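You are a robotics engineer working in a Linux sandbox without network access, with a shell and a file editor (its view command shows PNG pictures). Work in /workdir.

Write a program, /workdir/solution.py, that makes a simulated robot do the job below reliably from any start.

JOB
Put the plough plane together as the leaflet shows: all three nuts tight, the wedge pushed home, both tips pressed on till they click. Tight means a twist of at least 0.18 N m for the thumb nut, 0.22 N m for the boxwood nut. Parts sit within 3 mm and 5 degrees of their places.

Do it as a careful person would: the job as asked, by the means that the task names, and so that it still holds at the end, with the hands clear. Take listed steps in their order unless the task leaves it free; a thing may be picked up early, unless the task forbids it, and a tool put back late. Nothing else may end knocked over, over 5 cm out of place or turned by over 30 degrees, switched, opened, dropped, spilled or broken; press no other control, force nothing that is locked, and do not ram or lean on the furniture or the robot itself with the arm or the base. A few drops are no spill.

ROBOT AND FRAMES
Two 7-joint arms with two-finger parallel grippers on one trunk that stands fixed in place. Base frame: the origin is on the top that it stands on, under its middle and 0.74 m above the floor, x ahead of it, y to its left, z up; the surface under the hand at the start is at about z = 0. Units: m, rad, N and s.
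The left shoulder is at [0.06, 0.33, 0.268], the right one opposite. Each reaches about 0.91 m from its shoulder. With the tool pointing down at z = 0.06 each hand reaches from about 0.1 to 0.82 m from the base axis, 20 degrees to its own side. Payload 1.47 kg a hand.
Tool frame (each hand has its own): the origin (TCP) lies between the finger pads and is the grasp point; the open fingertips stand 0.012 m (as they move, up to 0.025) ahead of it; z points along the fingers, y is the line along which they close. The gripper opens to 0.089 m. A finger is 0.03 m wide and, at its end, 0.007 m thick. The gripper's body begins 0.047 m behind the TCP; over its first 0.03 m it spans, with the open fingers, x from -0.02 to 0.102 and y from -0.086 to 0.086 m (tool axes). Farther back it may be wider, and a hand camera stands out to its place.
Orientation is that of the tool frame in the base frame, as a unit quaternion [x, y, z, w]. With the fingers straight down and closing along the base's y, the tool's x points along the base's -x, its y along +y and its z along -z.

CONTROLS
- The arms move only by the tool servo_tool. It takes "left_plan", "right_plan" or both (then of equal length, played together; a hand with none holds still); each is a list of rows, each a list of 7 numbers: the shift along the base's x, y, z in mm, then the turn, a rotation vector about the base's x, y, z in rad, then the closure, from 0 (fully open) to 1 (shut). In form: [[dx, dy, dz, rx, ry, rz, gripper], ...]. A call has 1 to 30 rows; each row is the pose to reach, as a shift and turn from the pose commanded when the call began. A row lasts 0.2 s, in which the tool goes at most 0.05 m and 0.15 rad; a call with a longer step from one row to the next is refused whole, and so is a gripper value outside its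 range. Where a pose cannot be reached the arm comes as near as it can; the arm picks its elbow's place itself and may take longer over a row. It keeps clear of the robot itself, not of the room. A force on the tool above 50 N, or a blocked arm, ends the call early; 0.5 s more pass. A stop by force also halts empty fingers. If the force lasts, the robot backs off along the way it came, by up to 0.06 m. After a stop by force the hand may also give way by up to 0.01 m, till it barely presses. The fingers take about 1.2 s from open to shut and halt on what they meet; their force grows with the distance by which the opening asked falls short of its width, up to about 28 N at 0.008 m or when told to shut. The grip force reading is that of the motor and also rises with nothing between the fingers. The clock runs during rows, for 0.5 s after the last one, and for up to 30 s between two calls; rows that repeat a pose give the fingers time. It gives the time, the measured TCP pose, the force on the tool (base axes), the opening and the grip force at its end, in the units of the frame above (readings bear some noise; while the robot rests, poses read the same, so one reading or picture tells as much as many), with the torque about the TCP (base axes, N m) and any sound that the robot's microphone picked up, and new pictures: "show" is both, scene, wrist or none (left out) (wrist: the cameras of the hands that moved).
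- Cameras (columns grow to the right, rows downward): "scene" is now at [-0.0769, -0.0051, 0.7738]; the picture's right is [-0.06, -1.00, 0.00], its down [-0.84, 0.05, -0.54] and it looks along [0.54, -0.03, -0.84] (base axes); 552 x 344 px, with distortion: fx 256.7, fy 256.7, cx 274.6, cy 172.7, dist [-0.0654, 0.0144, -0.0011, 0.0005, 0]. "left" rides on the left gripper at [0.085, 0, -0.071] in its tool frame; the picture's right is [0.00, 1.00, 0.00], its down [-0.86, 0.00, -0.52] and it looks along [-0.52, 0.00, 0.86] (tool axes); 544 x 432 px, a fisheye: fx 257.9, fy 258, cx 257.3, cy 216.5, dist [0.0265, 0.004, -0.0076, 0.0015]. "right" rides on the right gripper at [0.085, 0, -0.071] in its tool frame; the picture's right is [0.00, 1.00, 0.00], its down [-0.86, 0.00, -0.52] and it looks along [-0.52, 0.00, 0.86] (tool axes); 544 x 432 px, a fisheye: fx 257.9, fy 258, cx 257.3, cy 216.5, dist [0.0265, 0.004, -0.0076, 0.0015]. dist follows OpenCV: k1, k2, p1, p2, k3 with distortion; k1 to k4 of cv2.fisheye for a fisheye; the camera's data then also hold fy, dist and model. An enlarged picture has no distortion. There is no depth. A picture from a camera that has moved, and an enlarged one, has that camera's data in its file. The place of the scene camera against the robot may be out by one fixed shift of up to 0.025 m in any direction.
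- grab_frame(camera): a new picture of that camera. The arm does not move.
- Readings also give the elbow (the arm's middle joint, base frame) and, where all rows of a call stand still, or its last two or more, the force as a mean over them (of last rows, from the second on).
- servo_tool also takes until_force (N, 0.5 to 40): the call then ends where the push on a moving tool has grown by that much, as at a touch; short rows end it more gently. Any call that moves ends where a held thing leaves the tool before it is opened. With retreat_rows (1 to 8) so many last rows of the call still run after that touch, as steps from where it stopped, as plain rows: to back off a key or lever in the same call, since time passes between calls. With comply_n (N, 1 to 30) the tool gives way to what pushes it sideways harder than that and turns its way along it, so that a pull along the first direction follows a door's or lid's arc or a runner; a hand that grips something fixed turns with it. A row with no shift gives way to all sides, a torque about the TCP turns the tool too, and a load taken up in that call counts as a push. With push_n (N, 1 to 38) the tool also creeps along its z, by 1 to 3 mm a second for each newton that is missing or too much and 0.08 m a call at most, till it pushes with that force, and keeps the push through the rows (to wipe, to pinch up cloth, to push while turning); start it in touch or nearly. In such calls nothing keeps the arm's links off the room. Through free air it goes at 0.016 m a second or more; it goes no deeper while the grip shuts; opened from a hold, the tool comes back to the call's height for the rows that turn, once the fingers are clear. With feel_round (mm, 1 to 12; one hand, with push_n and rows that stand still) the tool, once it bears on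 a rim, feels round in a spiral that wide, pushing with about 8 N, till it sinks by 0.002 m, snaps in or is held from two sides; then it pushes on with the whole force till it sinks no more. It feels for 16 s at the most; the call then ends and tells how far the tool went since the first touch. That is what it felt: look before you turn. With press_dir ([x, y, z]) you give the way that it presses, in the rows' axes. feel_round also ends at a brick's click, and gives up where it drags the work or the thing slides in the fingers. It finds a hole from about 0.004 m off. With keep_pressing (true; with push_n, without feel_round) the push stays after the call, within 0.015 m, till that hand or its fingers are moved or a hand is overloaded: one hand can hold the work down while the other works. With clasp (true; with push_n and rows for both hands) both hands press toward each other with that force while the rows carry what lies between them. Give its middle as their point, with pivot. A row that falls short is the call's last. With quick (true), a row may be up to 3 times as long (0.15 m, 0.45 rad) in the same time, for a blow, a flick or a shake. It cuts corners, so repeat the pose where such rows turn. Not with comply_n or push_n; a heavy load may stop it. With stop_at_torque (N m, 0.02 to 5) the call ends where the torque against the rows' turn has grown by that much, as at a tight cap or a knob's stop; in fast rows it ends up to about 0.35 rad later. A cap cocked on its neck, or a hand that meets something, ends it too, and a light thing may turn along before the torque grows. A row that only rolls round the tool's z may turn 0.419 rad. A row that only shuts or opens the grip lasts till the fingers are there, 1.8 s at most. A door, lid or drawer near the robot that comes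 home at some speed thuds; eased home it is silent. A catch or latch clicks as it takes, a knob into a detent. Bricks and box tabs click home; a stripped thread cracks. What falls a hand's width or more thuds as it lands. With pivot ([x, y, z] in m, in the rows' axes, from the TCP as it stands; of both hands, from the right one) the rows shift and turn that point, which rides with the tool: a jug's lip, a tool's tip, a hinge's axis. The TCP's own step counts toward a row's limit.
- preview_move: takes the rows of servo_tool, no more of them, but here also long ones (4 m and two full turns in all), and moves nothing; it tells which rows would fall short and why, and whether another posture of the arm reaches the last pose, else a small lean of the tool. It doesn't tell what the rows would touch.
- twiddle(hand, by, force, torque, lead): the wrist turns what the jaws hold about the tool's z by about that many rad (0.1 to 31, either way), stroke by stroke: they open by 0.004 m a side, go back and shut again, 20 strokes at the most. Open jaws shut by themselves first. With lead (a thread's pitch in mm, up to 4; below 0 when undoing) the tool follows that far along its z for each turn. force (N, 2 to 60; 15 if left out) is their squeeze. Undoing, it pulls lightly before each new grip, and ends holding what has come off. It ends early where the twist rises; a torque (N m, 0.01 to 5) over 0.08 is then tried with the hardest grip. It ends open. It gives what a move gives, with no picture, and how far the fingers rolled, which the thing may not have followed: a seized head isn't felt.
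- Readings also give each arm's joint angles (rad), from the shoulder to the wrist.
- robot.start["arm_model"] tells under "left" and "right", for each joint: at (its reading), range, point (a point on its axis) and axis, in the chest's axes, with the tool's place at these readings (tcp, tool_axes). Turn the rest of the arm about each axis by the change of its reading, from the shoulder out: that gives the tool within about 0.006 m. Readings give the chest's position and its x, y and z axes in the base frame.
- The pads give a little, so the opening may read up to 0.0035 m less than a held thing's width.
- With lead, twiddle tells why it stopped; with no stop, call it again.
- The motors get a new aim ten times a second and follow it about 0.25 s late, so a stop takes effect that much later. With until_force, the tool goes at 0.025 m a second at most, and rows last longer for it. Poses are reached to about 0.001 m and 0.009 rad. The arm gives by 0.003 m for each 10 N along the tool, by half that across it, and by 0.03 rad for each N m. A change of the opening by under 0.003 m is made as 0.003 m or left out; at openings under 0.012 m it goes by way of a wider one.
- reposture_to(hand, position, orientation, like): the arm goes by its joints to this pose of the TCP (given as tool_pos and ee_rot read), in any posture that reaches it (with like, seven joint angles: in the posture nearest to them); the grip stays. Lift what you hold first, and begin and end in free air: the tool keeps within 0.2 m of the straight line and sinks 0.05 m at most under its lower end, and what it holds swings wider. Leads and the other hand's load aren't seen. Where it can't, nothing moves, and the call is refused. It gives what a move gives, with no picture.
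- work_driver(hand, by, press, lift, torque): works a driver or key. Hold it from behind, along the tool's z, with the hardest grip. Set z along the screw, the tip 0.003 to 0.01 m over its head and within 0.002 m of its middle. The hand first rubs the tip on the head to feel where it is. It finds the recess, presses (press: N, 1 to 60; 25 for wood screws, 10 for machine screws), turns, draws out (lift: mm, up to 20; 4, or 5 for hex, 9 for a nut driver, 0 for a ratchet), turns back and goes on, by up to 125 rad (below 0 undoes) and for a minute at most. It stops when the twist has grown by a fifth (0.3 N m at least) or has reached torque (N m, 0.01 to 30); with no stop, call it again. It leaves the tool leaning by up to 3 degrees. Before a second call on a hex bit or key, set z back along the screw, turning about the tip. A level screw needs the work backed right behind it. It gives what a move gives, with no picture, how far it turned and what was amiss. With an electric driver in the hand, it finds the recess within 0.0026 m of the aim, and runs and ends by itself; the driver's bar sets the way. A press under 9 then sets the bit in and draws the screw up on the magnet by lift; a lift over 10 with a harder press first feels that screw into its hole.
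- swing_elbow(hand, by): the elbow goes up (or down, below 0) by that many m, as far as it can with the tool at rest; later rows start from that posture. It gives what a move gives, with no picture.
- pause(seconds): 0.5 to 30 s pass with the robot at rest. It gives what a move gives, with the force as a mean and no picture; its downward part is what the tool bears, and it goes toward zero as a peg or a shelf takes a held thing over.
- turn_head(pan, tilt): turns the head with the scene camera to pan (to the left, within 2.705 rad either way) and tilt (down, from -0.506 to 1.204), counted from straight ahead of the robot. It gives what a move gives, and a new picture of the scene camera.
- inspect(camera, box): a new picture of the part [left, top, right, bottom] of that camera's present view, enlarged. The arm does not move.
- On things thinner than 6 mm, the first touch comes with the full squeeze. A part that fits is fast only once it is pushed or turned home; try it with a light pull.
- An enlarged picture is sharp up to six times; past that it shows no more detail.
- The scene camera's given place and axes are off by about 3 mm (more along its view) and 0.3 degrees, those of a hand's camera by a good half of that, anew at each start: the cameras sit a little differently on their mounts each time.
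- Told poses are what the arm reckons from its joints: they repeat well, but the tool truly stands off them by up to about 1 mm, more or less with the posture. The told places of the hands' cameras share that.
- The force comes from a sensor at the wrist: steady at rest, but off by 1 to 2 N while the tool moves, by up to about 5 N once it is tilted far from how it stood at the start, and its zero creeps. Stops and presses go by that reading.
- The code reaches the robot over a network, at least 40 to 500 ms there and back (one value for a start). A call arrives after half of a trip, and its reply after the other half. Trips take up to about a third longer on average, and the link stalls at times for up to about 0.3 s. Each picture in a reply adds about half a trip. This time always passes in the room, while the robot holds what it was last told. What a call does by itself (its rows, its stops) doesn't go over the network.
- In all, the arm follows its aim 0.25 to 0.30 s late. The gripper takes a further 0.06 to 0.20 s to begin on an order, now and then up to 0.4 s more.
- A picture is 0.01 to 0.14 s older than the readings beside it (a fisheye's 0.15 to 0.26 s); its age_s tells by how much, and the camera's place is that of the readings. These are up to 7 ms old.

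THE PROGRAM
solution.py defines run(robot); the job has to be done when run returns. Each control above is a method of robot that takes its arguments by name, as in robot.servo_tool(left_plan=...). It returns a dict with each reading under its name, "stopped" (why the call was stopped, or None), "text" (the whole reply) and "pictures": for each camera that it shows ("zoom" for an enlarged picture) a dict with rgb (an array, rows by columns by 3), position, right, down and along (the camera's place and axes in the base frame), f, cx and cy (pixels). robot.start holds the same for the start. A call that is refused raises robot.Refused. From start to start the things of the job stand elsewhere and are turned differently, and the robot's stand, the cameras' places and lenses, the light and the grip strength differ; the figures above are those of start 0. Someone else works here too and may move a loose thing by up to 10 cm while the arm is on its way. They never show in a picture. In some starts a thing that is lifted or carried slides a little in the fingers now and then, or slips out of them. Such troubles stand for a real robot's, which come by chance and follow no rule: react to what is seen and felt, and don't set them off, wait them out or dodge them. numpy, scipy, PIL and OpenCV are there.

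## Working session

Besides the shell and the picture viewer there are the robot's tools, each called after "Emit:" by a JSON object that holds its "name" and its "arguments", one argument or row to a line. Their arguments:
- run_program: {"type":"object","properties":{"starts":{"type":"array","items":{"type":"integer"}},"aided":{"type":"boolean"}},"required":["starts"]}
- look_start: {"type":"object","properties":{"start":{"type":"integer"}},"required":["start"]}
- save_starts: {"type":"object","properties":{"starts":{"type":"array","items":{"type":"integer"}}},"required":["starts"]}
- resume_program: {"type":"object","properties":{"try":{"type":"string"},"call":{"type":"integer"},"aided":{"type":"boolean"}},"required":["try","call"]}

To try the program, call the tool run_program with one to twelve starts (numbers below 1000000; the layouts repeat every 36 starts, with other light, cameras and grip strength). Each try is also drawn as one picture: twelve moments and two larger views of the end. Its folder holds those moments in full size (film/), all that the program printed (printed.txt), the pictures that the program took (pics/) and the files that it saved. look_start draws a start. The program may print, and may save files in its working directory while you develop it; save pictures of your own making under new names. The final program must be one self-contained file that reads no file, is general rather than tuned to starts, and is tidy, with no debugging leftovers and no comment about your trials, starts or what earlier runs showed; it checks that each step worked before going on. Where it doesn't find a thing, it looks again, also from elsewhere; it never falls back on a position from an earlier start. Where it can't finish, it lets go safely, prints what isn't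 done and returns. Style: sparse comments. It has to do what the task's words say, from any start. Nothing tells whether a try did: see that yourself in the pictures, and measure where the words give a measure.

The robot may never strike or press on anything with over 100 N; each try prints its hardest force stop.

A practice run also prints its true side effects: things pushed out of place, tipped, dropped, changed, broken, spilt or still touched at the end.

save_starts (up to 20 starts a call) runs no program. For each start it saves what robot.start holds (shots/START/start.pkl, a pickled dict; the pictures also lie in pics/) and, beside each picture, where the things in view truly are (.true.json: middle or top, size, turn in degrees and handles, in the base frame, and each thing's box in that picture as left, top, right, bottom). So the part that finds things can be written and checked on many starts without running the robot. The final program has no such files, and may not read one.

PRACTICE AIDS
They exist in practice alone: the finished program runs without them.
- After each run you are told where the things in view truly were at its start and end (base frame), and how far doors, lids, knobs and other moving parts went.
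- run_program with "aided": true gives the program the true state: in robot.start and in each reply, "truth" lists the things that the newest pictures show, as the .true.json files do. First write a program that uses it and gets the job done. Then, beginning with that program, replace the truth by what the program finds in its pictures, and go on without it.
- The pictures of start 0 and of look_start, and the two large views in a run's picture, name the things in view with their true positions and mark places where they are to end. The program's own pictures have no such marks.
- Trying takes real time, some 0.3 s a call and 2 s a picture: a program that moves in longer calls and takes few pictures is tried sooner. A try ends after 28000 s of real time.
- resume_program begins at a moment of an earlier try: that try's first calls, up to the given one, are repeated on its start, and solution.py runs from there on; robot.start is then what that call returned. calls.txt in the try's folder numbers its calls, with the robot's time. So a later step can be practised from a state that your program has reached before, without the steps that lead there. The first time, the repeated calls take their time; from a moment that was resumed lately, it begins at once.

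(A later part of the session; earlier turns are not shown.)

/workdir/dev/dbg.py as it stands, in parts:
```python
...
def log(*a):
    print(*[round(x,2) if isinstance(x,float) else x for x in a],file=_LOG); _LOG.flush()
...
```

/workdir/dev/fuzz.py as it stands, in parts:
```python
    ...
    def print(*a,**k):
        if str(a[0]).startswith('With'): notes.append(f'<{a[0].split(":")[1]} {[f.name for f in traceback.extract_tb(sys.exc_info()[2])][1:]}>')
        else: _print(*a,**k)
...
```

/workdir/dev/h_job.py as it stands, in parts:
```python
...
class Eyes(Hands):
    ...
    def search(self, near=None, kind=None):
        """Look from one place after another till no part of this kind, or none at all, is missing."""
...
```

View /tmp/m.jpg

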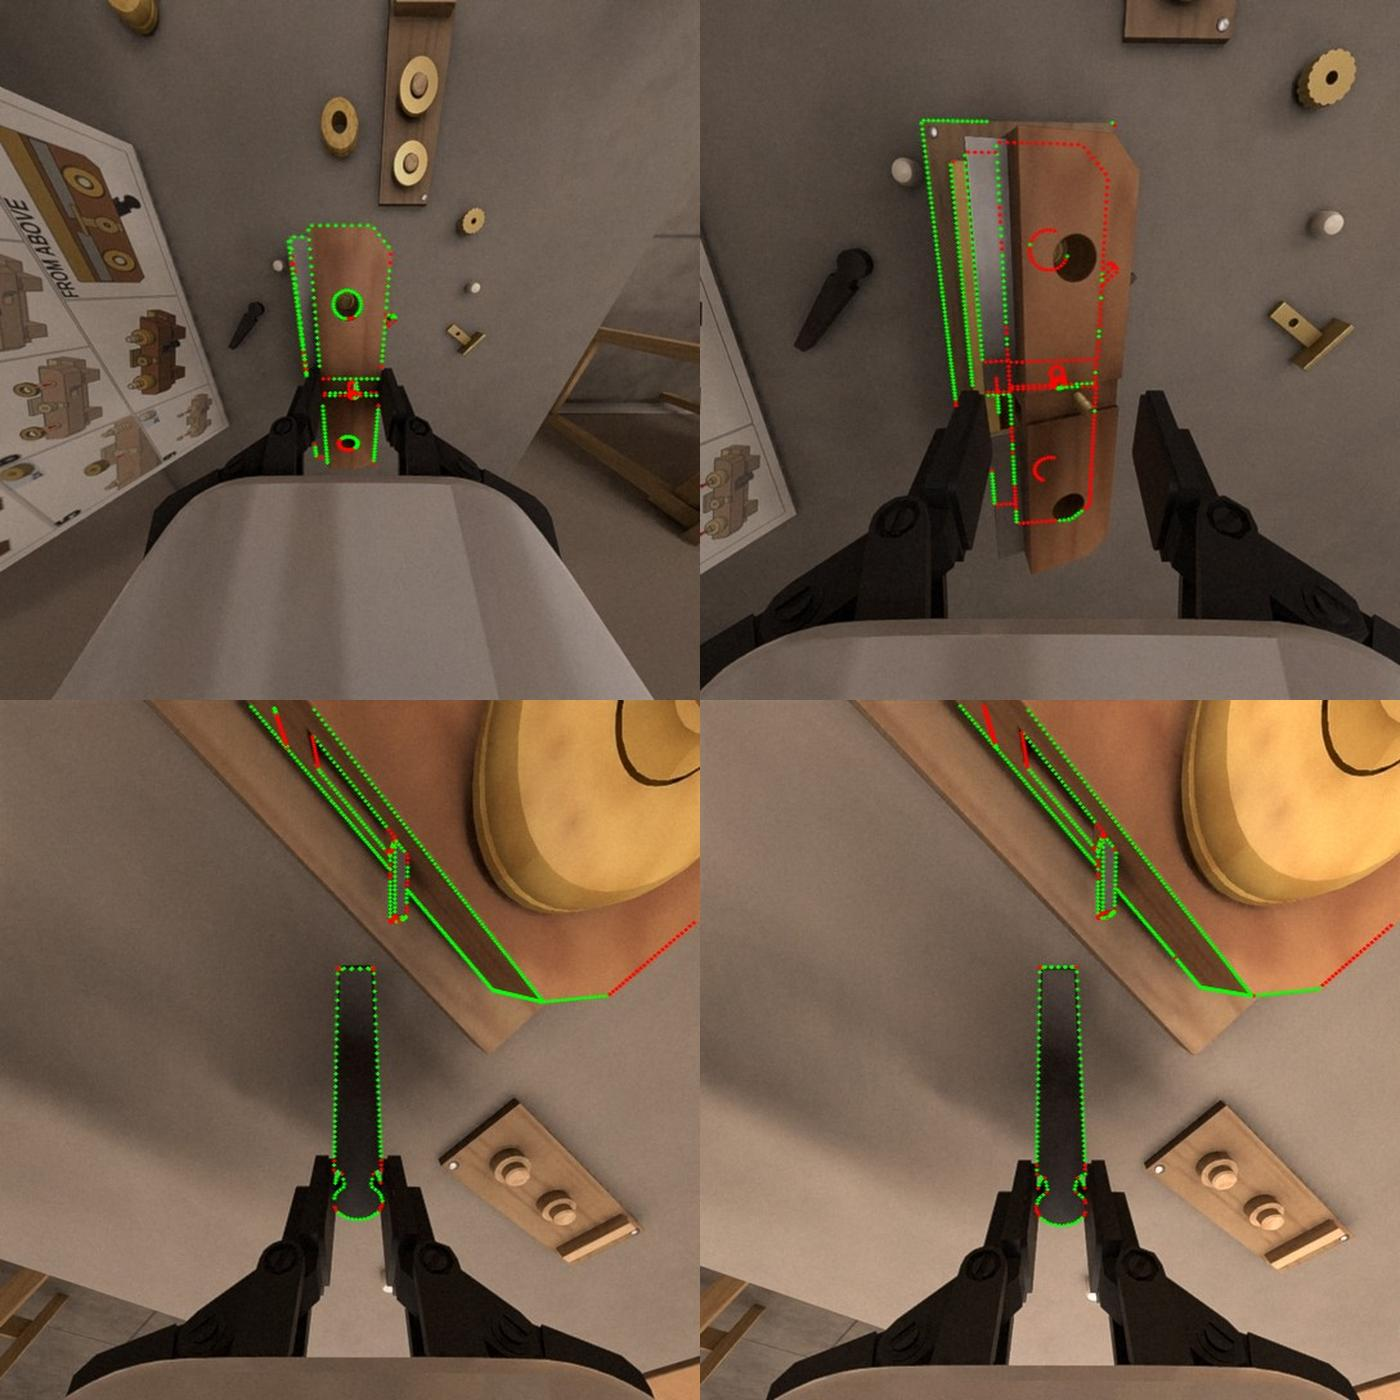

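```bash
cd /workdir && cat > /tmp/stat.py <<'EOF'
import glob,re,sys
want=sys.argv[1]; lo=sys.argv[2] if len(sys.argv)>2 else '030'
for r in sorted(glob.glob('runs/0*_start*')):
    if r[5:8]<lo: continue
    try: L=[l.rstrip() for l in open(r+'/log.txt') if not l.startswith('  #')]
    except: continue
    cur=None; out=None
    for l in L:
        if l.startswith('== pick'):
            cur=l[8:].split(' [')[0]; st=re.search(r"'(\w)\w+', (\([^)]*\))",l)
            if out: print(out); out=None
        if cur!=want: continue
        if l.startswith('held'):
            if out: print(out)
            out=f"{r[5:]} {st.group(1)+st.group(2) if st else ''} "+re.sub(r' +',' ',l[5:]).replace('[ ','['); n=0
        elif out:
            if l.startswith('target') and ' T' not in out: out+=' T'+re.sub(r' +',' ',l[7:]).replace('[ ','[')
            elif l.startswith('  stud') and ' S' not in out: out+=' S'+re.sub(r' +',' ',l[7:]).replace('[ ','[')
            elif l.startswith('feel'): out+=' f'+l.split()[-1]
            elif l.startswith('lift'): out+=' L'+l.split()[-1].strip(']')
            elif l.startswith('pressed'): out+=' P'+l.split()[-1].strip(']')
            elif l.startswith('round'): out+=' R'
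            elif l.startswith('touch') or l.startswith('tip at'): out+=' t'+l.split()[-1].strip(']')
            elif l.startswith('FAILED'): out+=' FAIL'
    if out: print(out)
EOF
python3 /tmp/stat.py stock 036 | cut -c1-200
```

```text
040_start144 r(0, 0) [0.18 0.25 -0.89] -0.19 0.79 free [-0.03 0.04 -0.05] [0.13 -0.11 -0.01] 0.79 T[0.00 0.00 0.00] 0.0 0.0 f7.0 L-0.24
040_start147 l(0, 0) [0.13 0.08 -0.86] -0.02 0.83 free [-0.08 0.22 0.03] [0.56 -0.39 0.05] 0.83 T[0.00 0.00 0.00] 0.0 0.0 f7.0 L-0.00
040_start149 l(0.15, 0) [0.23 0.06 -0.35] -0.23 0.81 free [0.01 0.14 -0.04] [0.34 0.12 0.07] 0.81 T[0.00 -0.01 0.00] -0.0 0.94 f7.0 L-0.24
040_start150 l(0, 0) [0.92 0.33 -0.77] -0.17 0.84 free [-0.00 0.08 0.03] [0.18 -0.04 0.01] 0.84 T[-0.56 -0.73 0.00] 0.14 0.5 f7.0 L-1.40
040_start155 l(-0.25, 0) [0.15 -0.15 0.26] -0.05 0.79 free [0.10 -0.00 -0.05] [-0.02 0.22 -0.03] 0.8 T[0.36 0.26 -0.00] 0.05 0.93 f7.0 L0.39
040_start158 l(0.15, 0) [0.53 -0.13 -0.26] 0.01 0.8 free [0.04 -0.10 0.10] [-0.23 0.26 -0.02] 0.79 T[0.00 0.00 0.00] 0.0 0.0 f7.0 L-0.06
040_start162 l(0, 0) [-0.03 0.35 -0.32] -0.07 0.82 free [-0.07 -0.21 -0.03] [-0.48 -0.15 -0.01] 0.83 T[0.00 0.00 0.00] 0.0 0.0 f7.0 L0.04
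040_start166 l(0, 0) [-0.18 0.28 -2.78] -0.08 0.85 free [-0.07 -0.07 -0.00] [-0.12 -0.21 -0.00] 0.84 T[1.04 -0.21 -0.00] 0.08 0.73 f7.0 L-0.22
041_start180 r(0, 0) [-0.08 0.44 -0.67] -0.19 0.82 free [-0.10 -0.07 0.02] [-0.18 -0.36 -0.03] 0.81 T[0.00 0.00 0.00] 0.0 0.0 f7.0 L-1.01
041_start181 r(0, 0) [0.80 0.31 0.68] -0.05 0.83 free [-0.01 -0.10 -0.04] [-0.31 -0.15 -0.01] 0.82 T[0.00 0.00 0.00] 0.0 0.0 f7.0 L0.23
041_start183 l(0, 0) [0.33 -0.07 -0.68] -0.03 0.86 free [-0.21 -0.07 0.05] [-0.13 -0.70 0.04] 0.85 T[0.00 0.00 0.00] 0.0 0.0 f7.0 L0.07
041_start185 l(0.15, 0) [0.40 0.20 0.66] 0.12 0.75 free [-0.11 0.17 0.03] [0.35 -0.44 0.05] 0.76 T[-0.09 0.27 -0.00] 0.06 0.0 f7.0 L-0.04
041_start186 l(0, 0) [0.14 0.43 0.17] -0.08 0.83 free [-0.07 -0.00 0.03] [0.03 -0.33 0.01] 0.83 T[0.00 0.00 0.00] 0.0 0.0 f7.0 L0.83
041_start187 l(0.15, 0) [0.29 0.15 0.08] -0.1 0.88 free [0.00 0.15 0.06] [0.32 -0.02 0.06] 0.88 T[0.00 0.00 0.00] 0.0 0.0 f7.0 L0.09
042_start188 r(0, 0) [-0.23 0.37 0.18] -0.16 0.81 free [-0.03 -0.22 0.07] [-0.54 -0.14 -0.02] 0.81 T[0.00 0.00 0.00] 0.0 0.0 f7.0 L-0.16
042_start189 l(0, 0) [0.10 -0.16 -0.14] 0.08 0.86 free [-0.07 0.32 0.02] [0.69 -0.25 0.07] 0.86 T[-1.01 0.67 -0.00] 0.24 0.79 f7.0 L-0.08
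042_start190 l(0, 0) [0.75 -0.07 -0.44] 0.03 0.83 free [-0.08 0.19 -0.13] [0.45 -0.30 -0.00] 0.84 T[0.00 0.00 0.00] 0.0 0.0 f7.0 L0.02
042_start191 l(-0.25, 0) [-0.10 0.24 0.55] -0.38 0.8 free [-0.04 0.02 0.03] [0.01 -0.12 0.04] 0.8 T[0.84 -0.17 -0.00] 0.39 0.92 f7.0 L-0.23
042_start192 l(0, 0) [-0.30 -0.09 -0.39] 0.12 0.8 free [-0.13 0.10 -0.04] [0.20 -0.37 -0.01] 0.81 T[0.00 0.00 0.00] 0.0 0.0 f7.0 L0.26
042_start193 l(0, 0) [0.38 0.03 1.26] -0.01 0.84 free [-0.11 0.15 -0.12] [0.33 -0.33 -0.00] 0.84 T[0.00 0.00 0.00] 0.0 0.0 f7.0 L1.11
042_start194 l(0, 0) [-0.04 0.37 -0.35] -0.38 0.82 free [-0.01 0.00 -0.02] [0.02 -0.07 0.00] 0.81 T[0.00 0.00 0.00] 0.0 0.0 f7.0 L-0.19
042_start195 l(0, 0) [0.07 0.36 -0.58] -0.27 0.86 free [-0.07 0.04 0.03] [0.11 -0.23 0.02] 0.84 T[0.79 0.02 0.00] 0.2 0.33 f7.0 L-0.12
044_start218 l(0, 0) [0.26 -0.15 -0.58] -0.04 0.83 free [-0.02 0.03 0.01] [0.09 -0.03 0.00] 0.84 T[0.00 0.00 0.00] 0.0 0.0 f7.0 L-0.62
047_start200 l(0, 0) [0.02 0.00 0.05] -0.3 0.85 free [-0.02 -0.20 -0.04] [-0.46 -0.02 -0.02] 0.85 T[0.00 0.00 0.00] 0.0 0.0 f7.0 L-0.40
047_start201 l(0, 0) [0.46 0.18 0.18] -0.06 0.84 free [0.02 -0.04 -0.01] [-0.11 0.07 -0.01] 0.84 T[-0.56 -0.62 0.00] 0.26 0.58 f7.0 L0.14
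047_start202 l(0, 0) [0.71 0.61 -6.67] -0.09 0.86 free [0.00 0.32 0.05] [0.68 -0.06 0.05] 0.85 T[-0.62 1.37 -0.00] 0.1 0.85 f7.0 L0.29
047_start203 l(0, 0) [0.27 0.29 -0.67] -0.11 0.85 free [-0.04 0.07 0.07] [0.13 -0.29 0.05] 0.84 T[0.00 0.00 0.00] 0.0 0.0 f7.0 L0.03
047_start204 l(0, 0) [0.52 0.09 0.08] -0.05 0.77 free [-0.01 -0.09 0.03] [-0.24 -0.05 -0.01] 0.77 T[0.00 0.00 0.00] 0.0 0.0 f7.0 L54.34 L54.34 L54.14 L54.04 P54.96 P54.96 FAIL
047_start204 r(0, 0) [0.16 0.26 -0.36] -0.13 0.77 free [0.13 0.04 -0.13] [0.07 0.41 -0.06] 0.79 T[0.37 0.37 -0.00] 0.24 0.86 f7.0 L-0.03
047_start205 l(0, 0) [-0.28 -0.34 0.31] -0.23 0.85 free [-0.05 -0.12 -0.05] [-0.35 -0.30 -0.03] 0.84 T[0.00 0.00 0.00] 0.0 0.0 f7.0 L-0.02
047_start206 r(0, 0) [0.16 0.50 -0.72] 0.02 0.81 free [0.02 -0.12 0.06] [-0.29 0.05 -0.00] 0.81 T[0.00 0.00 0.00] 0.0 0.0 f7.0 L-0.16
047_start207 l(0, 0) [0.33 -0.20 0.54] -0.12 0.76 free [-0.09 0.11 -0.07] [0.27 -0.34 -0.02] 0.76 T[0.00 0.00 0.00] 0.0 0.0 f7.0 L-0.10
048_start208 l(0, 0) [-1.64 0.61 -1.06] 0.05 0.85 free [-0.04 -0.01 -0.00] [-0.02 -0.10 0.01] 0.84 T[0.00 0.00 0.00] 0.0 0.0 f7.0 L-0.50
048_start209 r(0.15, 0) [1.15 0.23 -6.58] -0.01 0.7 free [0.43 0.00 0.15] [0.16 1.99 0.10] 0.81 T[-3.20 3.03 -0.00] 0.79 0.88 f-1.6 f1.83 f7.0 L54.03 L53.73 L53.33 L53.23 P54.56 P0.26
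048_start210 r(0, 0) [-0.30 0.20 -0.75] 0.23 0.8 free [0.06 -0.11 0.02] [-0.29 0.13 0.00] 0.8 T[0.00 0.00 0.00] 0.0 0.0 f7.0 L-0.69
048_start211 l(0, 0) [0.22 -0.20 0.46] -0.1 0.82 free [-0.01 0.01 0.02] [0.11 0.00 -0.02] 0.83 T[0.00 0.00 0.00] 0.0 0.0 f7.0 L0.61
048_start212 l(0, 0) [0.34 -0.08 0.84] 0.09 0.83 free [0.02 0.09 0.01] [0.19 0.05 0.01] 0.84 T[0.00 0.00 0.00] 0.0 0.0 f7.0 L0.49
048_start213 r(0, 0) [-0.00 0.44 -0.94] -0.01 0.82 free [-0.04 0.22 -0.08] [0.50 -0.08 0.02] 0.81 T[0.00 0.00 0.00] 0.0 0.0 f7.0 L-0.58
048_start214 l(0.3, 0) [-0.49 -0.07 -0.35] -0.1 0.81 free [-0.15 -0.17 0.21] [-0.39 -0.79 -0.09] 0.81 T[0.07 1.20 -0.00] -0.05 0.96 f7.0 L-0.11
048_start215 r(0, 0) [0.20 0.49 0.05] 0.07 0.81 free [-0.01 0.18 -0.04] [0.48 0.01 0.00] 0.81 T[0.00 0.00 0.00] 0.0 0.0 f7.0 L0.41
048_start216 r(0, 0) [0.27 0.57 -3.32] -0.06 0.79 free [-0.10 0.07 -0.02] [0.17 -0.24 0.00] 0.8 T[-0.28 0.37 -0.00] -0.48 0.82 f7.0 L0.53
048_start217 r(0, 0) [0.01 0.37 -0.92] -0.15 0.8 free [-0.05 0.09 -0.05] [0.21 -0.16 -0.01] 0.82 T[0.00 0.00 0.00] 0.0 0.0 f7.0 L-0.56
```

```bash
cd /workdir && grep -n "^fence\|^calib" runs/047_start204/log.txt | cut -c1-200; sed -n 134,175p runs/047_start204/log.txt | cut -c1-170;  python3 /tmp/stat.py "spacer collar" 040 | sed 's/free.* T/T/' | cut -c1-130 | awk 'NR%2==0' | head -40
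```

```text
1:fence [ 0.38  0.18 -0.01] [(array([ 0.38,  0.19, -0.00]), np.float64(0.68)), (array([ 0.38,  0.19, -0.00]), np.float64(0.64))]
10:calib right [ 2.03 -2.28 -3.71] 0.98
17:fence [ 0.71 -3.08 -0.00] 0.14 0.74
45:calib left [ 0.95 -3.07 -4.06] 0.95
== pick stock [ 0.55  0.40 -0.00] [(np.float64(0.45), 'left', (0, 0)), (np.float64(0.65), 'left', (-0.25, 0))]
  #85 t201.7 r410 servo left_plan=1 p[0.5514,0.3996,0.0868] F[-0.6,0.4,0.0] T[-0.06,-0.09,0.02] w0.0514 g0.1
   lie False 0.0 0.86 0.0
   lie False 0.0 0.86 0.0
   lie False 0.0 0.86 0.0
   lie False 0.0 0.38 0.0
   lie False 154.85 0.35 0.0
   lie False 154.85 0.35 0.0
   lie False 154.85 0.26 -0.0
   lie False 150.31 0.36 -0.0
   lie False 150.31 0.35 -0.0
   lie False 150.31 0.36 -0.0
   lie False 90.0 0.17 -0.0
   lie False 90.0 0.25 -0.0
   lie False 90.0 0.13 -0.0
   lie False 32.46 0.27 0.0
   lie False 32.46 0.29 -0.0
   lie False 32.46 0.3 0.0
look stock [0.36 0.51 0.00] -0.11 0.86 tilt 0.0 [stock truth-seen [ 0.11 -0.31 -0.00] tilt 0]
  #87 t209.2 r425 servo left_plan=6 until_force=6 p[0.5505,0.3994,0.0426] F[-0.3,0.3,-0.3] T[-0.06,-0.04,0.01] w0.0514 g0.0
  #88 t211.2 r429 servo left_plan=1 p[0.5506,0.3996,0.0424] F[-1.3,0.1,1.1] T[-0.09,0.01,0.01] w0.044 g28.1
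  #89 t216.8 r442 servo left_plan=23 p[0.378,0.1888,0.1797] F[-0.2,0.5,-2.6] T[-0.08,-0.04,0.01] w0.044 g27.9
held [0.52 0.09 0.08] -0.05 0.77 free [-0.01 -0.09  0.03] [-0.24 -0.05 -0.01] 0.77
target [0.00 0.00 0.00] 0.0 0.0
  z-free [0.00 0.00 0.00] 0.0
  #91 t218.6 r448 servo left_plan=2 p[0.3793,0.1896,0.1601] F[-0.5,0.5,-2.5] T[-0.08,-0.06,0.01] w0.044 g27.3
  #92 t220.4 r451 servo left_plan=5 until_force=5 p[0.3797,0.1897,0.1484] F[-0.3,0.6,-2.4] T[-0.08,-0.04,0.01] w0.044 g27.9
feel 0 in by 7.0
  #93 t221.9 r455 servo left_plan=12 until_force=18 p[0.3799,0.1898,0.1467] F[-0.4,0.7,-2.1] T[-0.12,-0.06,0.0] w0.044 g27.8 stopped in row 4 (left hand): the force on th
lift 0.0 short by [ 1.04  0.02 54.34]
  #94 t223.4 r460 servo left_plan=12 until_force=18 p[0.3802,0.1897,0.1467] F[-0.1,0.3,-2.2] T[-0.07,-0.02,0.01] w0.044 g27.6 stopped in row 3 (left hand): the force on t
lift 0.0 short by [ 1.34 -0.08 54.34]
  #95 t224.8 r464 servo left_plan=12 until_force=18 p[0.3801,0.1898,0.1465] F[-0.8,0.5,-1.5] T[-0.03,-0.06,0.03] w0.044 g28.0 stopped in row 4 (left hand): the force on t
lift 0.0 short by [ 1.24  0.02 54.14]
  #96 t226.3 r469 servo left_plan=12 until_force=18 p[0.3805,0.1897,0.1464] F[-0.2,1.0,-1.5] T[-0.11,0.01,0.01] w0.044 g27.7 stopped in row 3 (left hand): the force on th
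lift 0.0 short by [ 1.64 -0.08 54.04]
  #97 t227.5 r471 servo left_plan=1 p[0.3795,0.1892,0.1464] F[-0.1,0.6,-0.4] T[-0.1,0.0,0.01] w0.0514 g0.1
  #98 t228.4 r472 servo left_plan=1 p[0.3799,0.1894,0.1681] F[-0.6,0.5,0.1] T[-0.08,-0.08,0.01] w0.0514 g0.0
target [-1.71 -1.34 -0.00] -0.01 0.86
  z-free [ 0.05 -0.21 -0.66] 0.85
gap stock [-0.02  0.41 56.78] 0.6 [stock truth-seen [-2.90  0.24 -2.74] tilt 0] 
  #100 t230.4 r478 servo left_plan=1 p[0.3792,0.1894,0.175] F[-0.8,0.3,0.4] T[-0.05,-0.13,0.0] w0.0514 g0.1
040_start144 r(0, 0) [-0.17 -0.03 1.02] -0.0 0.72 T[0.65 0.47 0.00] 0.0 0.76 f7.0 L0.97
040_start147 r(0.15, 0) [0.38 0.11 0.31] -0.0 0.77 T[2.22 -0.94 0.00] -0.0 0.74 f7.0 L1.00
040_start149 r(0, 0) [0.31 0.04 0.36] -0.0 0.71 T[2.25 0.13 0.00] -0.0 0.77 f7.0 L0.41
040_start150 r(0, 0) [0.40 0.09 0.19] 0.0 0.71 T[3.28 0.43 0.00] -0.0 0.77 f7.0 L0.54
040_start155 l(0.15, 0) [0.30 -0.51 0.66] 0.0 0.76 T[0.16 -0.04 0.00] -0.0 0.79 f7.0 L1.35
040_start158 l(0, 0) [0.73 -0.29 1.38] -0.0 0.75 T[0.79 -0.98 -0.00] 0.0 0.77 f7.0 L1.63
040_start162 l(0, 0) [-0.18 0.23 0.21] -0.0 0.74 T[2.11 -1.33 0.00] -0.0 0.74 f7.0 L0.26
040_start166 l(0, 0) [0.58 0.02 0.51] -0.0 0.75 T[1.71 -0.45 0.00] -0.0 0.81 f7.0 L0.65 P0.22
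041_start180 r(0, 0) [0.05 0.20 0.07] -0.0 0.73 T[1.75 0.47 -0.00] 0.0 0.79 f7.0 L0.12 P-0.78
041_start181 r(0, 0) [0.30 0.01 1.27] -0.0 0.72 T[-0.18 -0.32 0.00] 0.0 0.87 f7.0 L1.61 P0.72
041_start183 r(0.15, 0) [0.79 0.10 0.75] -0.0 0.7 T[1.97 -0.60 0.00] -0.0 0.67 f7.0 L1.04
041_start185 r(0, 0) [0.41 -0.12 0.22] 0.0 0.73 T[2.95 -1.73 0.00] -0.0 0.77 f7.0 L0.47
041_start186 r(0, 0) [0.58 -0.25 1.51] 0.0 0.67 T[1.56 1.33 0.00] -0.0 0.63 f7.0 L2.45
041_start187 l(0, 0) [0.25 -0.12 0.37] 0.0 0.72 T[1.17 -0.90 0.00] -0.0 0.81 f7.0 L0.51
042_start188 r(0, 0) [0.21 0.11 1.80] -0.0 0.73 T[1.01 0.45 -0.00] 0.0 0.85 f7.0 L1.74
042_start189 l(0, 0) [0.32 -0.34 0.56] -0.0 0.72 T[0.35 -0.11 -0.00] 0.0 0.75 f7.0 L0.81
042_start190 l(0, 0) [-0.23 -0.10 1.46] 0.0 0.76 T[1.37 -0.42 -0.00] -0.0 0.74 f7.0 L1.30
042_start191 l(0.15, 0) [-0.42 -0.13 -1.87] 0.0 0.79 T[1.58 -0.76 -0.00] -0.0 0.8 f7.0 L1.03
042_start192 l(0, 0) [1.59 -0.22 1.05] 0.0 0.74 T[1.00 -0.15 0.00] -0.0 0.83 f7.0 L1.60
042_start193 r(0, 0) [1.54 0.05 1.64] -0.0 0.75 T[2.85 -0.80 0.00] 0.0 0.76 f7.0 L2.59
042_start194 l(0, 0) [0.10 0.08 0.42] -0.0 0.74 T[0.96 -1.63 -0.00] 0.0 0.74 f7.0 L0.56
042_start195 l(0, 0) [1.11 0.09 0.51] -0.0 0.75 T[2.29 0.35 -0.00] 0.0 0.82 f7.0 L0.75
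044_start218 l(0, 0) [0.06 -0.22 -0.33] -0.0 0.76 T[0.35 -1.36 -0.00] -0.0 0.75 f7.0 L0.41
047_start200 l(0, 0) [0.47 -0.24 0.42] -0.0 0.71 T[0.15 -1.02 -0.00] -0.0 0.8 f7.0 L0.67
047_start201 l(0, 0) [0.78 -0.28 0.68] -0.0 0.74 T[0.51 -0.33 -0.00] 0.0 0.8 f7.0 L1.03
047_start202 l(0, 0) [0.49 0.34 1.14] 0.0 0.75 T[0.49 -0.54 -0.00] 0.0 0.77 f7.0 L1.38
047_start203 l(0, 0) [0.96 0.23 0.60] -0.0 0.77 T[2.52 -0.92 0.00] 0.0 0.74 f7.0 L0.74
047_start204 l(0, 0) [-0.06 -0.06 1.00] 0.0 0.77 T[-2.45 -0.55 -0.00] 0.0 0.75 f7.0 L3.64 L3.64 L3.64 L3.64
047_start205 r(0, 0) [1.07 -0.07 0.73] 0.0 0.68 T[0.40 -0.74 0.00] 0.0 0.76 f7.0 L1.07
047_start206 r(0, 0.011) [0.08 0.41 0.86] -0.0 0.72 T[-0.19 -0.06 0.00] -0.0 0.79 f7.0 L1.00
047_start207 r(0.15, 0) [1.03 0.04 2.43] 0.0 0.73 T[1.89 -2.10 0.00] -0.0 0.72 f7.0 L2.32
048_start208 r(0.3, 0) [1.05 0.17 1.10] -0.0 0.79 T[0.14 -0.41 0.00] -0.0 0.85 f7.0 L1.27
048_start209 l(0, 0) [0.19 0.01 1.09] -0.0 0.74 T[2.09 -0.77 -0.00] -0.0 0.76 f7.0 L1.03
048_start210 r(0, 0) [-0.95 0.08 -0.32] 0.0 0.72 T[1.17 -0.17 -0.00] 0.0 0.82 f7.0 L-0.18
048_start211 l(0, 0) [0.92 -0.30 1.26] -0.0 0.74 T[0.41 -0.67 0.00] -0.0 0.82 f7.0 L2.00
048_start212 l(0.3, 0) [0.98 -0.37 2.08] -0.0 0.82 T[0.58 -0.27 0.00] -0.0 0.81 f7.0 L2.25
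048_start213 r(0.15, 0) [0.25 0.33 0.05] 0.0 0.73 T[-0.45 0.04 0.00] 0.0 0.7 f7.0 L0.14 P-0.68
048_start214 l(0.15, 0) [0.67 -0.28 1.04] 0.0 0.75 T[0.62 -0.49 0.00] 0.0 0.82 f7.0 L0.94 P0.12
048_start215 r(0, 0) [0.08 -0.01 0.30] 0.0 0.72 T[-0.10 0.21 0.00] 0.0 0.84 f7.0 L1.44
048_start216 r(0, 0) [0.65 0.41 1.54] -0.0 0.7 T[0.03 0.52 0.00] 0.0 0.78 f7.0 L2.49
```

```bash
cd /workdir && cat > /tmp/stat2.py <<'EOF'
import glob,re,sys,numpy as np
np.set_printoptions(precision=1,suppress=True,sign=' ',floatmode='fixed')
V=lambda s:np.array(re.findall(r'-?\d+\.\d+',s)[:3],float)
R=[]
for r in sorted(glob.glob('runs/0*_start*')):
    if r[5:8]<'030': continue
    try: L=[l.rstrip() for l in open(r+'/log.txt')]
    except: continue
    cur=None; C=[]; S=None; hand=None; after=None; used=np.zeros(3); fh=None; first=True
    for i,l in enumerate(L):
        m=re.search(r'servo (\w)\w+_plan',l)
        if m: hand=m.group(1)
        if l.startswith('== pick'): cur=l[8:].split(' [')[0]
        if l.startswith('fence') and cur: fh=hand
        if l.startswith('held'): held=True; hv=V(l)
        if l.startswith('target') and cur=='spacer collar' and held: C.append((hand,V(l)[:2])); held=False
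        if l.startswith('target') and cur=='stock':
            sup=float(l.split()[-1])
            if held: used=V(l)*(sup>.35); held=False
            elif after is None: after=V(l)+used
        if l.startswith('lift') and cur=='stock' and S is None: S=(hand,V(l.split('by')[1]),re.search(r'F\[(.*?)\]',L[i-1]).group(1))
    if len(C)>=2 and S and after is not None:
        c=np.mean([x for _,x in C[-2:]],0); print(r[5:],fh,C[-2][0]+C[-1][0],S[0],C[-2][1],C[-1][1],'mean',c,'seat',(S[1]+used)[:2],'F',S[2],'after',after[:2]); R.append(np.r_[c,(S[1]+used)[:2],after[:2]])
R=np.array(R); print(R.mean(0),R.std(0)); print(np.corrcoef(R.T)*10)
EOF
python3 /tmp/stat2.py | tail -60
```

```text
030_start107 r rr r [ 0.2 -0.5] [ 1.7 -0.5] mean [ 0.9 -0.5] seat [ 0.1 -0.8] F -1.2,-0.5,2.0 after [-0.2 -0.7]
030_start108 r rr r [ 0.3 -0.0] [ 0.4  0.8] mean [ 0.3  0.4] seat [ 1.9  3.2] F 2.2,0.0,-4.3 after [ 0.1  1.0]
030_start81 l ll l [-0.1  0.3] [ 0.9  0.4] mean [ 0.4  0.3] seat [ 0.7 -1.0] F -0.8,1.6,1.4 after [ 0.4 -0.7]
030_start89 r rr r [-0.2  0.1] [ 0.3 -0.7] mean [ 0.0 -0.3] seat [-0.8 -1.1] F -0.2,2.0,1.3 after [ 0.5 -0.7]
031_start116 r rr r [ 0.2 -0.0] [ 0.6  0.8] mean [ 0.4  0.4] seat [-0.4  0.4] F -0.6,-0.5,1.6 after [ 0.3  0.3]
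031_start117 l ll l [ 1.2 -0.6] [ 2.0 -0.1] mean [ 1.6 -0.3] seat [ 1.4  0.6] F -0.9,0.4,2.1 after [ 1.7 -1.0]
031_start118 l lr l [ 0.8 -0.7] [-1.1 -1.7] mean [-0.1 -1.2] seat [-0.1  0.5] F 0.3,1.0,1.6 after [ 1.4 -1.6]
031_start125 r rr r [ 0.1  0.1] [-0.6  0.2] mean [-0.2  0.2] seat [ 0.4  0.7] F -0.5,-1.1,2.4 after [ 1.2 -0.5]
031_start132 r rr l [ 0.9  0.6] [ 1.7  1.1] mean [ 1.3  0.9] seat [ 0.6  0.1] F -0.8,0.3,2.5 after [ 1.0 -0.2]
031_start137 l ll r [ 1.6 -0.5] [ 2.3 -0.7] mean [ 2.0 -0.6] seat [ 2.2 -0.3] F -1.4,-1.3,4.3 after [-1.3 -1.9]
031_start143 r rr r [-0.5 -0.4] [-0.4  0.5] mean [-0.4  0.0] seat [ 0.9 -1.1] F -0.7,-0.8,2.7 after [ 0.2  0.8]
040_start144 r rr r [ 0.1  0.2] [ 0.7  0.5] mean [ 0.4  0.4] seat [ 0.6 -0.5] F -1.7,-0.6,3.4 after [ 1.0  0.8]
040_start147 l lr l [ 0.3 -0.5] [ 2.2 -0.9] mean [ 1.3 -0.7] seat [ 0.5 -0.1] F -1.0,0.7,2.3 after [-0.4  0.2]
040_start149 l lr l [ 0.6 -0.4] [ 2.2  0.1] mean [ 1.4 -0.1] seat [ 0.7 -1.2] F 0.0,0.5,1.2 after [ 1.1 -0.8]
040_start150 l lr l [ 0.9 -0.2] [ 3.3  0.4] mean [ 2.1  0.1] seat [-0.2 -0.3] F 0.1,-0.4,-1.7 after [ 0.5 -0.2]
040_start155 l ll l [-0.0 -0.1] [ 0.2 -0.0] mean [ 0.1 -0.1] seat [-0.6 -0.3] F -1.0,1.1,2.3 after [-0.1  0.2]
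040_start158 l ll l [ 0.5 -0.5] [ 0.8 -1.0] mean [ 0.6 -0.8] seat [ 0.5 -0.9] F -1.2,0.3,2.1 after [ 0.8  0.2]
040_start162 r rl l [ 0.7 -0.0] [ 2.1 -1.3] mean [ 1.4 -0.7] seat [ 0.1  0.6] F 2.9,-0.1,-0.4 after [ 0.5  0.6]
040_start166 l ll l [ 1.5 -0.5] [ 1.7 -0.5] mean [ 1.6 -0.5] seat [ 0.8  0.2] F -0.5,0.7,2.0 after [ 1.3 -1.2]
041_start180 r rr r [ 1.0  0.2] [ 1.8  0.5] mean [ 1.4  0.3] seat [ 1.2  0.3] F -1.1,-0.6,0.6 after [ 0.4 -0.4]
041_start181 r rr r [-0.9 -0.5] [-0.2 -0.3] mean [-0.6 -0.4] seat [-1.0 -0.2] F -2.5,-2.1,2.8 after [-0.6  0.0]
041_start183 l lr l [ 0.6 -0.9] [ 2.0 -0.6] mean [ 1.3 -0.8] seat [ 0.3 -1.2] F -0.7,1.0,2.2 after [ 0.1  0.6]
041_start185 l lr l [ 0.9 -1.1] [ 3.0 -1.7] mean [ 1.9 -1.4] seat [ 0.3 -1.4] F -0.4,0.6,2.3 after [-0.1  0.7]
041_start186 l lr l [ 0.2 -0.1] [ 1.6  1.3] mean [ 0.9  0.6] seat [ 1.4 -0.8] F -0.6,1.0,2.7 after [ 0.2 -0.3]
041_start187 l ll l [ 0.6 -0.0] [ 1.2 -0.9] mean [ 0.9 -0.5] seat [ 0.2  0.3] F 0.5,0.6,1.2 after [ 0.5 -0.2]
042_start188 r rr r [ 0.9  0.5] [ 1.0  0.5] mean [ 1.0  0.5] seat [ 1.5  1.4] F 0.3,0.1,1.6 after [ 1.0  0.9]
042_start189 l ll l [ 0.1 -0.4] [ 0.3 -0.1] mean [ 0.2 -0.3] seat [-0.2 -0.2] F -0.6,1.5,2.8 after [-0.6  0.5]
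042_start190 l ll l [ 1.0 -0.7] [ 1.4 -0.4] mean [ 1.2 -0.6] seat [-0.4 -0.8] F -1.2,0.5,2.4 after [ 0.8 -0.9]
042_start191 l ll l [ 1.2 -0.4] [ 1.6 -0.8] mean [ 1.4 -0.6] seat [ 1.1  0.5] F -1.0,0.7,3.0 after [ 1.4 -0.6]
042_start192 l ll l [ 0.4  0.0] [ 1.0 -0.1] mean [ 0.7 -0.1] seat [ 0.5 -0.3] F 0.0,0.1,0.6 after [ 0.3  0.0]
042_start193 l lr l [ 0.0  0.1] [ 2.9 -0.8] mean [ 1.4 -0.4] seat [ 1.3 -0.6] F 0.7,0.2,3.1 after [ 1.3 -0.7]
042_start194 l ll l [ 0.4 -0.4] [ 1.0 -1.6] mean [ 0.7 -1.0] seat [ 0.6 -1.2] F -0.9,0.5,1.6 after [ 0.5 -0.8]
042_start195 r rl l [ 0.8  0.6] [ 2.3  0.3] mean [ 1.5  0.5] seat [ 0.3  1.4] F 0.0,0.0,1.3 after [ 1.5 -0.6]
044_start218 l ll l [ 0.2 -0.8] [ 0.3 -1.4] mean [ 0.3 -1.1] seat [ 0.9  0.8] F 0.5,0.3,1.4 after [ 0.0  0.4]
047_start200 l ll l [ 0.4 -0.3] [ 0.1 -1.0] mean [ 0.3 -0.6] seat [-0.2 -0.1] F 0.1,0.3,2.0 after [-0.1 -0.4]
047_start201 l ll l [ 0.3 -0.4] [ 0.5 -0.3] mean [ 0.4 -0.4] seat [ 0.3  0.0] F -0.2,0.7,2.7 after [-0.3 -0.1]
047_start202 l ll l [ 0.3 -0.7] [ 0.5 -0.5] mean [ 0.4 -0.6] seat [ 0.1  1.4] F 0.0,-1.6,2.1 after [-0.0  0.3]
047_start203 l ll l [ 1.8 -0.9] [ 2.5 -0.9] mean [ 2.2 -0.9] seat [ 0.8  0.2] F 2.2,-2.1,0.1 after [ 1.7 -1.1]
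047_start204 r rl l [ 0.1 -0.1] [-2.5 -0.6] mean [-1.2 -0.3] seat [ 1.4  0.4] F -0.4,0.7,-2.1 after [-1.7 -1.3]
047_start205 l lr l [ 0.6 -0.5] [ 0.4 -0.7] mean [ 0.5 -0.6] seat [-0.2 -0.4] F -0.3,0.8,1.9 after [-0.2  0.5]
047_start206 r rr r [-0.2 -0.1] [-0.2 -0.1] mean [-0.2 -0.1] seat [ 0.2  2.3] F -1.9,-2.0,3.6 after [-0.3 -0.1]
047_start207 l lr l [ 1.6 -1.1] [ 1.9 -2.1] mean [ 1.7 -1.6] seat [ 0.2 -0.4] F 0.6,0.2,1.7 after [ 1.1  0.2]
048_start208 r rr l [ 1.1  0.3] [ 0.1 -0.4] mean [ 0.6 -0.1] seat [ 0.3  0.9] F 2.5,2.1,-0.3 after [ 1.8  1.3]
048_start209 l ll r [ 1.6 -0.1] [ 2.1 -0.8] mean [ 1.9 -0.4] seat [-1.6  3.5] F 0.5,-0.8,-2.2 after [ 0.8 -1.6]
048_start210 r rr r [ 0.6  0.3] [ 1.2 -0.2] mean [ 0.9  0.1] seat [ 1.1 -0.4] F 0.3,-0.3,-0.3 after [-0.0 -0.3]
048_start211 l ll l [ 0.0 -0.1] [ 0.4 -0.7] mean [ 0.2 -0.4] seat [ 1.0 -0.5] F -1.5,1.3,2.8 after [-0.2 -1.0]
048_start212 l ll l [ 0.3 -0.1] [ 0.6 -0.3] mean [ 0.5 -0.2] seat [ 1.3 -0.6] F -1.2,1.3,2.7 after [ 0.5 -0.5]
048_start213 r rr r [-0.1 -0.4] [-0.5  0.0] mean [-0.2 -0.2] seat [-0.3  1.7] F 0.2,-0.6,-0.3 after [-0.2  0.5]
048_start214 l ll l [ 0.1 -0.4] [ 0.6 -0.5] mean [ 0.4 -0.5] seat [ 0.5  1.0] F 0.6,1.0,0.3 after [-0.6 -0.3]
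048_start215 r rr r [ 0.1  0.0] [-0.1  0.2] mean [ 0.0  0.1] seat [ 2.1  0.7] F -0.6,-0.5,1.4 after [ 0.4  0.0]
048_start216 r rr r [-0.2  0.1] [ 0.0  0.5] mean [-0.1  0.3] seat [-0.2  0.7] F -0.7,-1.6,2.9 after [ 0.7  0.9]
048_start217 r rr r [ 0.8  0.2] [ 1.0  0.3] mean [ 0.9  0.3] seat [-1.9  0.7] F -0.3,-0.1,-0.9 after [-1.1 -1.4]
[ 0.7 -0.3  0.4  0.1  0.4 -0.2] [ 0.7  0.5  0.8  1.0  0.8  0.7]
[[10.0 -1.9  0.9 -0.9  3.9 -2.3]
 [-1.9 10.0  1.2  2.2  0.4  1.5]
 [ 0.9  1.2 10.0 -0.8  1.0  0.2]
 [-0.9  2.2 -0.8 10.0  0.5  0.6]
 [ 3.9  0.4  1.0  0.5 10.0  0.2]
 [-2.3  1.5  0.2  0.6  0.2 10.0]]
```

```bash
cd /workdir && python3 /tmp/stat.py wedge 036 | sed 's/_start/_/; s/free \[[^]]*\]//' | cut -c1-170; python3 /tmp/stat.py "arm tip" 040 | sed 's/_start/_/; s/free.* T/T/' | grep -v " f7.0 t[-0-9.]*$" | grep -c . ;  python3 /tmp/stat.py "arm tip" 040 | sed 's/_start/_/; s/free.* T/T/' | awk '{n=gsub(/ f/," f"); if(n>1) print}' | cut -c1-170; python3 /tmp/stat.py "arm tip" 040 | wc -l
```

```text
040_144 r(0, 0.006) [0.50 0.64 -0.29] -0.24 0.84  [0.00 -0.09 0.00] 0.83 T[-2.54 0.12 -0.00] 0.6 0.65 f3.63 f18.0
040_147 l(0, 0.006) [-0.13 -0.40 0.58] -0.35 0.82  [0.00 1.28 0.01] 0.8 T[0.71 -1.43 0.00] 0.45 0.84 f18.0
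040_149 l(0.3, 0) [0.97 -0.70 0.02] -0.7 0.89  [-0.00 0.18 -0.01] 0.89 T[-1.35 1.18 -0.00] 0.47 0.72 f18.0
040_150 l(0, 0.006) [-0.22 0.82 -0.84] 1.09 0.85  [0.00 -2.49 -0.06] 0.84 T[-0.86 -0.77 0.00] -0.36 0.82 f18.0
040_155 l(0, 0.006) [0.87 -0.35 0.70] -0.16 0.79  [-0.00 -0.28 -0.00] 0.83 T[-0.01 -0.45 0.00] -0.11 0.83 f18.0
040_158 l(0, 0) [-0.20 0.40 0.31] 0.77 0.86  [-0.00 0.27 0.00] 0.86 T[-0.90 -2.03 0.00] 0.72 0.77 f18.0
040_162 l(0.3, 0) [0.70 -0.45 0.82] -1.24 0.86  [-0.00 -0.06 0.00] 0.86 T[-0.58 -1.03 0.00] 0.33 0.73 f18.0
040_166 l(0, 0) [0.26 -0.18 0.15] 0.02 0.89  [-0.00 -0.53 -0.00] 0.89 T[0.27 1.06 -0.00] 0.47 0.8 f3.63 f18.0
041_183 l(0, 0.006) [-0.42 -0.14 -0.21] -0.55 0.9  [-0.00 -0.04 -0.01] 0.9 T[-0.42 -0.88 0.00] 0.11 0.81 f18.0
041_186 l(0, 0.006) [0.51 0.09 1.29] -0.39 0.83  [0.00 -0.59 0.01] 0.82 T[-0.58 -1.40 0.00] -0.07 0.84 f3.05 f2.86 f2.86 f3.05 f3.82 f3.24 f18.0
041_187 l(0, 0) [-0.13 -0.10 0.28] -0.25 0.86  [-0.00 0.13 -0.01] 0.86 T[-0.66 -0.43 0.00] 0.43 0.81 f18.0
042_189 l(0, 0.006) [0.19 -0.48 1.02] -0.06 0.87  [-0.00 0.27 -0.01] 0.87 T[0.68 -0.66 -0.00] 0.48 0.78 f18.0
042_190 l(0, 0) [0.48 -0.00 -0.49] -0.28 0.87  [-0.01 0.19 -0.02] 0.87 T[-0.22 -0.14 0.00] 0.14 0.78 f18.0
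042_191 l(0, 0.006) [0.55 0.35 -0.75] 0.72 0.88  [0.00 0.10 0.04] 0.83 T[-0.54 -0.32 -0.00] 0.66 0.83 f18.0
042_192 l(0, 0.006) [0.01 -0.57 0.02] -0.88 0.87  [-0.01 0.50 -0.01] 0.9 T[-0.89 1.00 -0.00] 0.76 0.81 f18.0
042_193 l(0, 0) [0.97 -0.20 0.91] 0.16 0.89  [-0.00 0.04 0.01] 0.89 T[-1.25 -0.87 0.00] 0.62 0.8 f18.0
042_194 l(0, 0.006) [-0.00 0.63 -0.25] 0.26 0.81  [0.00 0.68 -0.01] 0.81 T[-2.18 -1.29 0.00] -0.04 0.72 f18.0
042_195 l(0, 0) [0.24 0.33 0.07] 0.28 0.9  [0.00 0.13 0.00] 0.9 T[0.85 0.14 -0.00] 0.62 0.73 f18.0
047_200 l(0, 0.006) [0.20 0.30 -0.11] 0.47 0.85  [-0.00 0.03 -0.00] 0.85 T[-0.58 -0.58 0.00] 0.37 0.81 f18.0
047_201 l(0, 0.006) [-0.48 0.21 0.25] 0.11 0.88  [0.00 0.43 -0.01] 0.91 T[0.41 -0.43 0.00] -0.42 0.84 f18.0
047_202 l(0, 0.006) [-0.75 0.03 0.61] -0.82 0.89  [0.01 -0.10 0.03] 0.88 T[0.18 -1.57 -0.00] 0.58 0.8 f18.0
047_203 l(0, 0) [0.33 0.02 0.10] -0.82 0.9  [-0.00 0.05 0.02] 0.89 T[-0.00 -0.80 -0.00] 0.0 0.69 f18.0
047_205 l(0.3, 0) [0.31 0.09 1.13] 0.26 0.87  [0.01 0.05 -0.02] 0.87 T[-0.35 -1.99 0.00] 0.07 0.68 f1.71 f1.71 f18.0
047_207 l(0, 0.006) [0.56 -0.70 0.93] -0.79 0.82  [-0.01 0.96 -0.01] 0.84 T[-0.70 -2.23 0.00] 0.05 0.8 f3.24 f3.43 f18.0
048_208 l(0, 0.006) [-0.17 0.38 -0.25] -0.17 0.84  [-0.01 -0.52 0.02] 0.83 T[0.52 1.04 -0.00] 0.33 0.78 f18.0
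048_209 l(0, 0) [-0.23 -0.22 0.15] -0.67 0.94  [-0.01 -0.34 0.02] 0.93 T[0.95 1.46 0.00] 0.58 0.79 f18.0
048_210 r(0, 0.006) [-1.13 0.16 -1.29] -0.24 0.85  [0.00 -0.28 -0.00] 0.84 T[-1.87 -1.62 0.00] 0.24 0.78 f3.63 f2.47 f18.0
048_211 l(0, 0.006) [-0.19 0.16 1.11] 0.08 0.87  [0.00 0.79 0.02] 0.88 T[0.35 -0.42 0.00] -0.4 0.84 f18.0
048_212 l(0, 0.006) [-0.28 -0.08 0.24] 0.48 0.84  [-0.00 -0.08 0.00] 0.84 T[-0.28 0.03 0.00] 0.25 0.74 f18.0
048_213 r(0, 0.006) [-1.35 0.44 -1.36] 0.25 0.81  [-0.00 -0.94 0.00] 0.82 T[-0.06 -1.77 -0.00] 0.12 0.78 f5.54 f18.0
048_214 r(0, -0.006) [0.79 0.60 0.50] -0.61 0.84  [-0.02 -0.44 0.03] 0.84 T[0.65 -1.87 0.00] -0.16 0.6 f18.0
048_215 r(0, 0.006) [0.47 0.55 -0.18] -0.17 0.84  [0.00 0.12 -0.00] 0.85 T[0.32 0.04 0.00] 0.67 0.75 f18.0
048_216 r(0, 0.006) [0.03 0.47 0.30] -0.34 0.86  [-0.00 -0.14 0.00] 0.85 T[0.08 0.33 0.00] 0.29 0.79 f18.0
048_217 r(0, 0.006) [-0.50 0.40 -0.26] 0.48 0.87  [-0.00 -0.57 0.01] 0.84 T[-0.14 0.89 0.00] 0.31 0.76 f5.16 f4.39 f3.82 f4.01 f4.77 f4.58 f4.97 f5.16 f4.97 FAIL
048_217 r(0, 0.006) [0.59 -0.12 0.65] 0.13 0.83  [0.00 -0.31 -0.04] 0.82 T[0.37 1.78 0.00] 0.59 0.78 f18.0
6
040_147 l(0, 0) [-2.90 -0.33 -3.00] 0.0 0.86 T[-0.30 -0.81 -0.00] 0.0 0.8 f2.24 f3.38 f2.24 f2.05 f2.24 f7.0 t-3.29
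040_149 l(0, -0.006) [-2.08 -0.55 -3.00] 0.0 0.86 T[0.65 -1.60 -0.00] 0.0 0.79 f1.86 f2.81 f1.86 f2.24 f1.86 f4.14 f2.05 f6.62 t-2.79
040_149 l(0, 0) [0.26 -0.47 -0.00] 0.0 0.8 T[-0.51 -1.30 -0.00] 0.0 0.83 f3.0 f7.0 t-1.78
040_150 l(0, 0) [-3.18 -0.13 -3.00] -0.0 0.87 T[1.17 -1.52 -0.00] 0.0 0.76 f3.38 f3.76 f3.38 f3.57 f3.57 f5.86 t-4.38
040_162 r(0, -0.006) [0.12 -0.11 -0.00] 0.0 0.82 T[0.92 0.15 -0.00] 0.0 0.79 f2.43 f7.0 t-0.78
040_166 l(0, 0) [-0.18 -0.28 -0.00] 0.0 0.88 T[1.87 -1.69 -0.00] -0.0 0.78 f1.1 f7.0 t-0.78
041_183 l(0, 0) [-1.34 -0.50 -3.00] 0.0 0.85 T[0.33 -0.76 -0.00] 0.0 0.83 f1.86 f3.95 f2.05 f1.86 f2.05 f7.0 t-2.98
041_186 l(0, 0) [-1.13 -0.10 0.00] 0.0 0.94 T[-0.09 -0.74 0.00] 0.0 0.86 f1.67 f7.0 t-0.58
041_186 l(0, 0) [-1.04 0.11 -0.00] -0.0 0.55 T[0.31 -1.12 -0.00] 0.0 0.89 f-0.62 f-0.81 f-0.81 f-0.62 f-0.43 f-0.81 f-0.62 f-0.62 f-0.81 FAIL
041_186 l(0, 0) [0.26 -0.03 -0.00] -0.0 0.55 T[0.06 -1.19 0.00] 0.0 0.83 f-0.62 f-0.81 f-0.81 f-0.81 f-0.81 f-0.81 f-0.62 f-0.81 f-0.81 FAIL
041_187 l(0, 0) [-2.25 -0.44 -3.00] -0.0 0.81 T[0.83 -0.86 -0.00] -0.0 0.8 f1.86 f7.0 t-2.68
042_189 l(0, 0) [-1.80 -0.38 -3.00] 0.0 0.9 T[0.71 -1.06 -0.00] 0.0 0.85 f3.19 f7.0 t-3.57
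042_189 l(0, 0) [-2.95 -0.63 -3.00] 0.0 0.84 T[0.86 -0.97 -0.00] -0.0 0.86 f2.24 f3.38 f2.43 f2.24 f2.62 f7.0 t-3.28
042_194 l(0, 0) [-2.89 0.41 -3.00] 0.0 0.86 T[1.23 -1.55 -0.00] 0.0 0.77 f2.81 f2.62 f2.62 f2.62 f2.81 f7.0 t-3.70
047_200 l(0, 0) [-0.03 -0.13 -0.00] 0.0 0.83 T[0.99 -1.31 -0.00] 0.0 0.84 f1.1 f0.33 f0.9 f7.0 t-0.38
047_200 l(0, 0) [-3.06 -0.19 -3.00] -0.0 0.91 T[1.35 -1.57 -0.00] 0.0 0.86 f2.81 f3.57 f2.24 f2.43 f2.62 f7.0 t-3.29
047_203 l(0, 0) [-0.62 -0.15 -0.00] 0.0 0.92 T[3.53 -0.33 -0.00] 0.0 0.82 f1.48 f1.48 f0.33 f0.33 f7.0 t-1.28
048_208 l(0, 0) [-1.62 0.15 -3.00] 0.0 0.88 T[2.61 0.47 -0.00] 0.0 0.77 f3.0 f3.95 f1.86 f2.05 f2.62 f7.0 t-2.68
048_211 l(0, 0) [-0.32 -0.01 0.00] 0.0 0.91 T[-0.87 -1.27 -0.00] 0.0 0.81 f2.24 f7.0 t-4.99
048_213 r(0, -0.011) [-2.83 0.29 -3.00] 0.0 0.87 T[-0.05 -0.12 -0.00] 0.0 0.89 f2.62 f2.62 f2.43 f2.62 f2.43 f7.0 t-3.40
048_213 r(0, 0) [-3.40 0.14 -3.00] -0.0 0.89 T[-0.53 0.06 0.00] 0.0 0.86 f2.81 f3.95 f0.52 f0.71 f0.71 f7.0 t-1.27
048_216 l(0, -0.011) [-1.06 -0.00 -3.00] -0.0 0.83 T[-1.81 0.96 -0.00] 0.0 0.76 f2.24 f7.0 t-2.19
048_216 l(0, 0) [-1.31 0.23 0.00] 0.0 0.82 T[-1.65 1.13 -0.00] -0.0 0.66 f1.1 f7.0 t-2.08
048_217 r(0, 0) [-2.25 -0.04 -3.00] -0.0 0.86 T[0.28 1.20 -0.00] -0.0 0.89 f3.0 f3.57 f2.05 f2.24 f2.05 f7.0 t-2.79
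64
```

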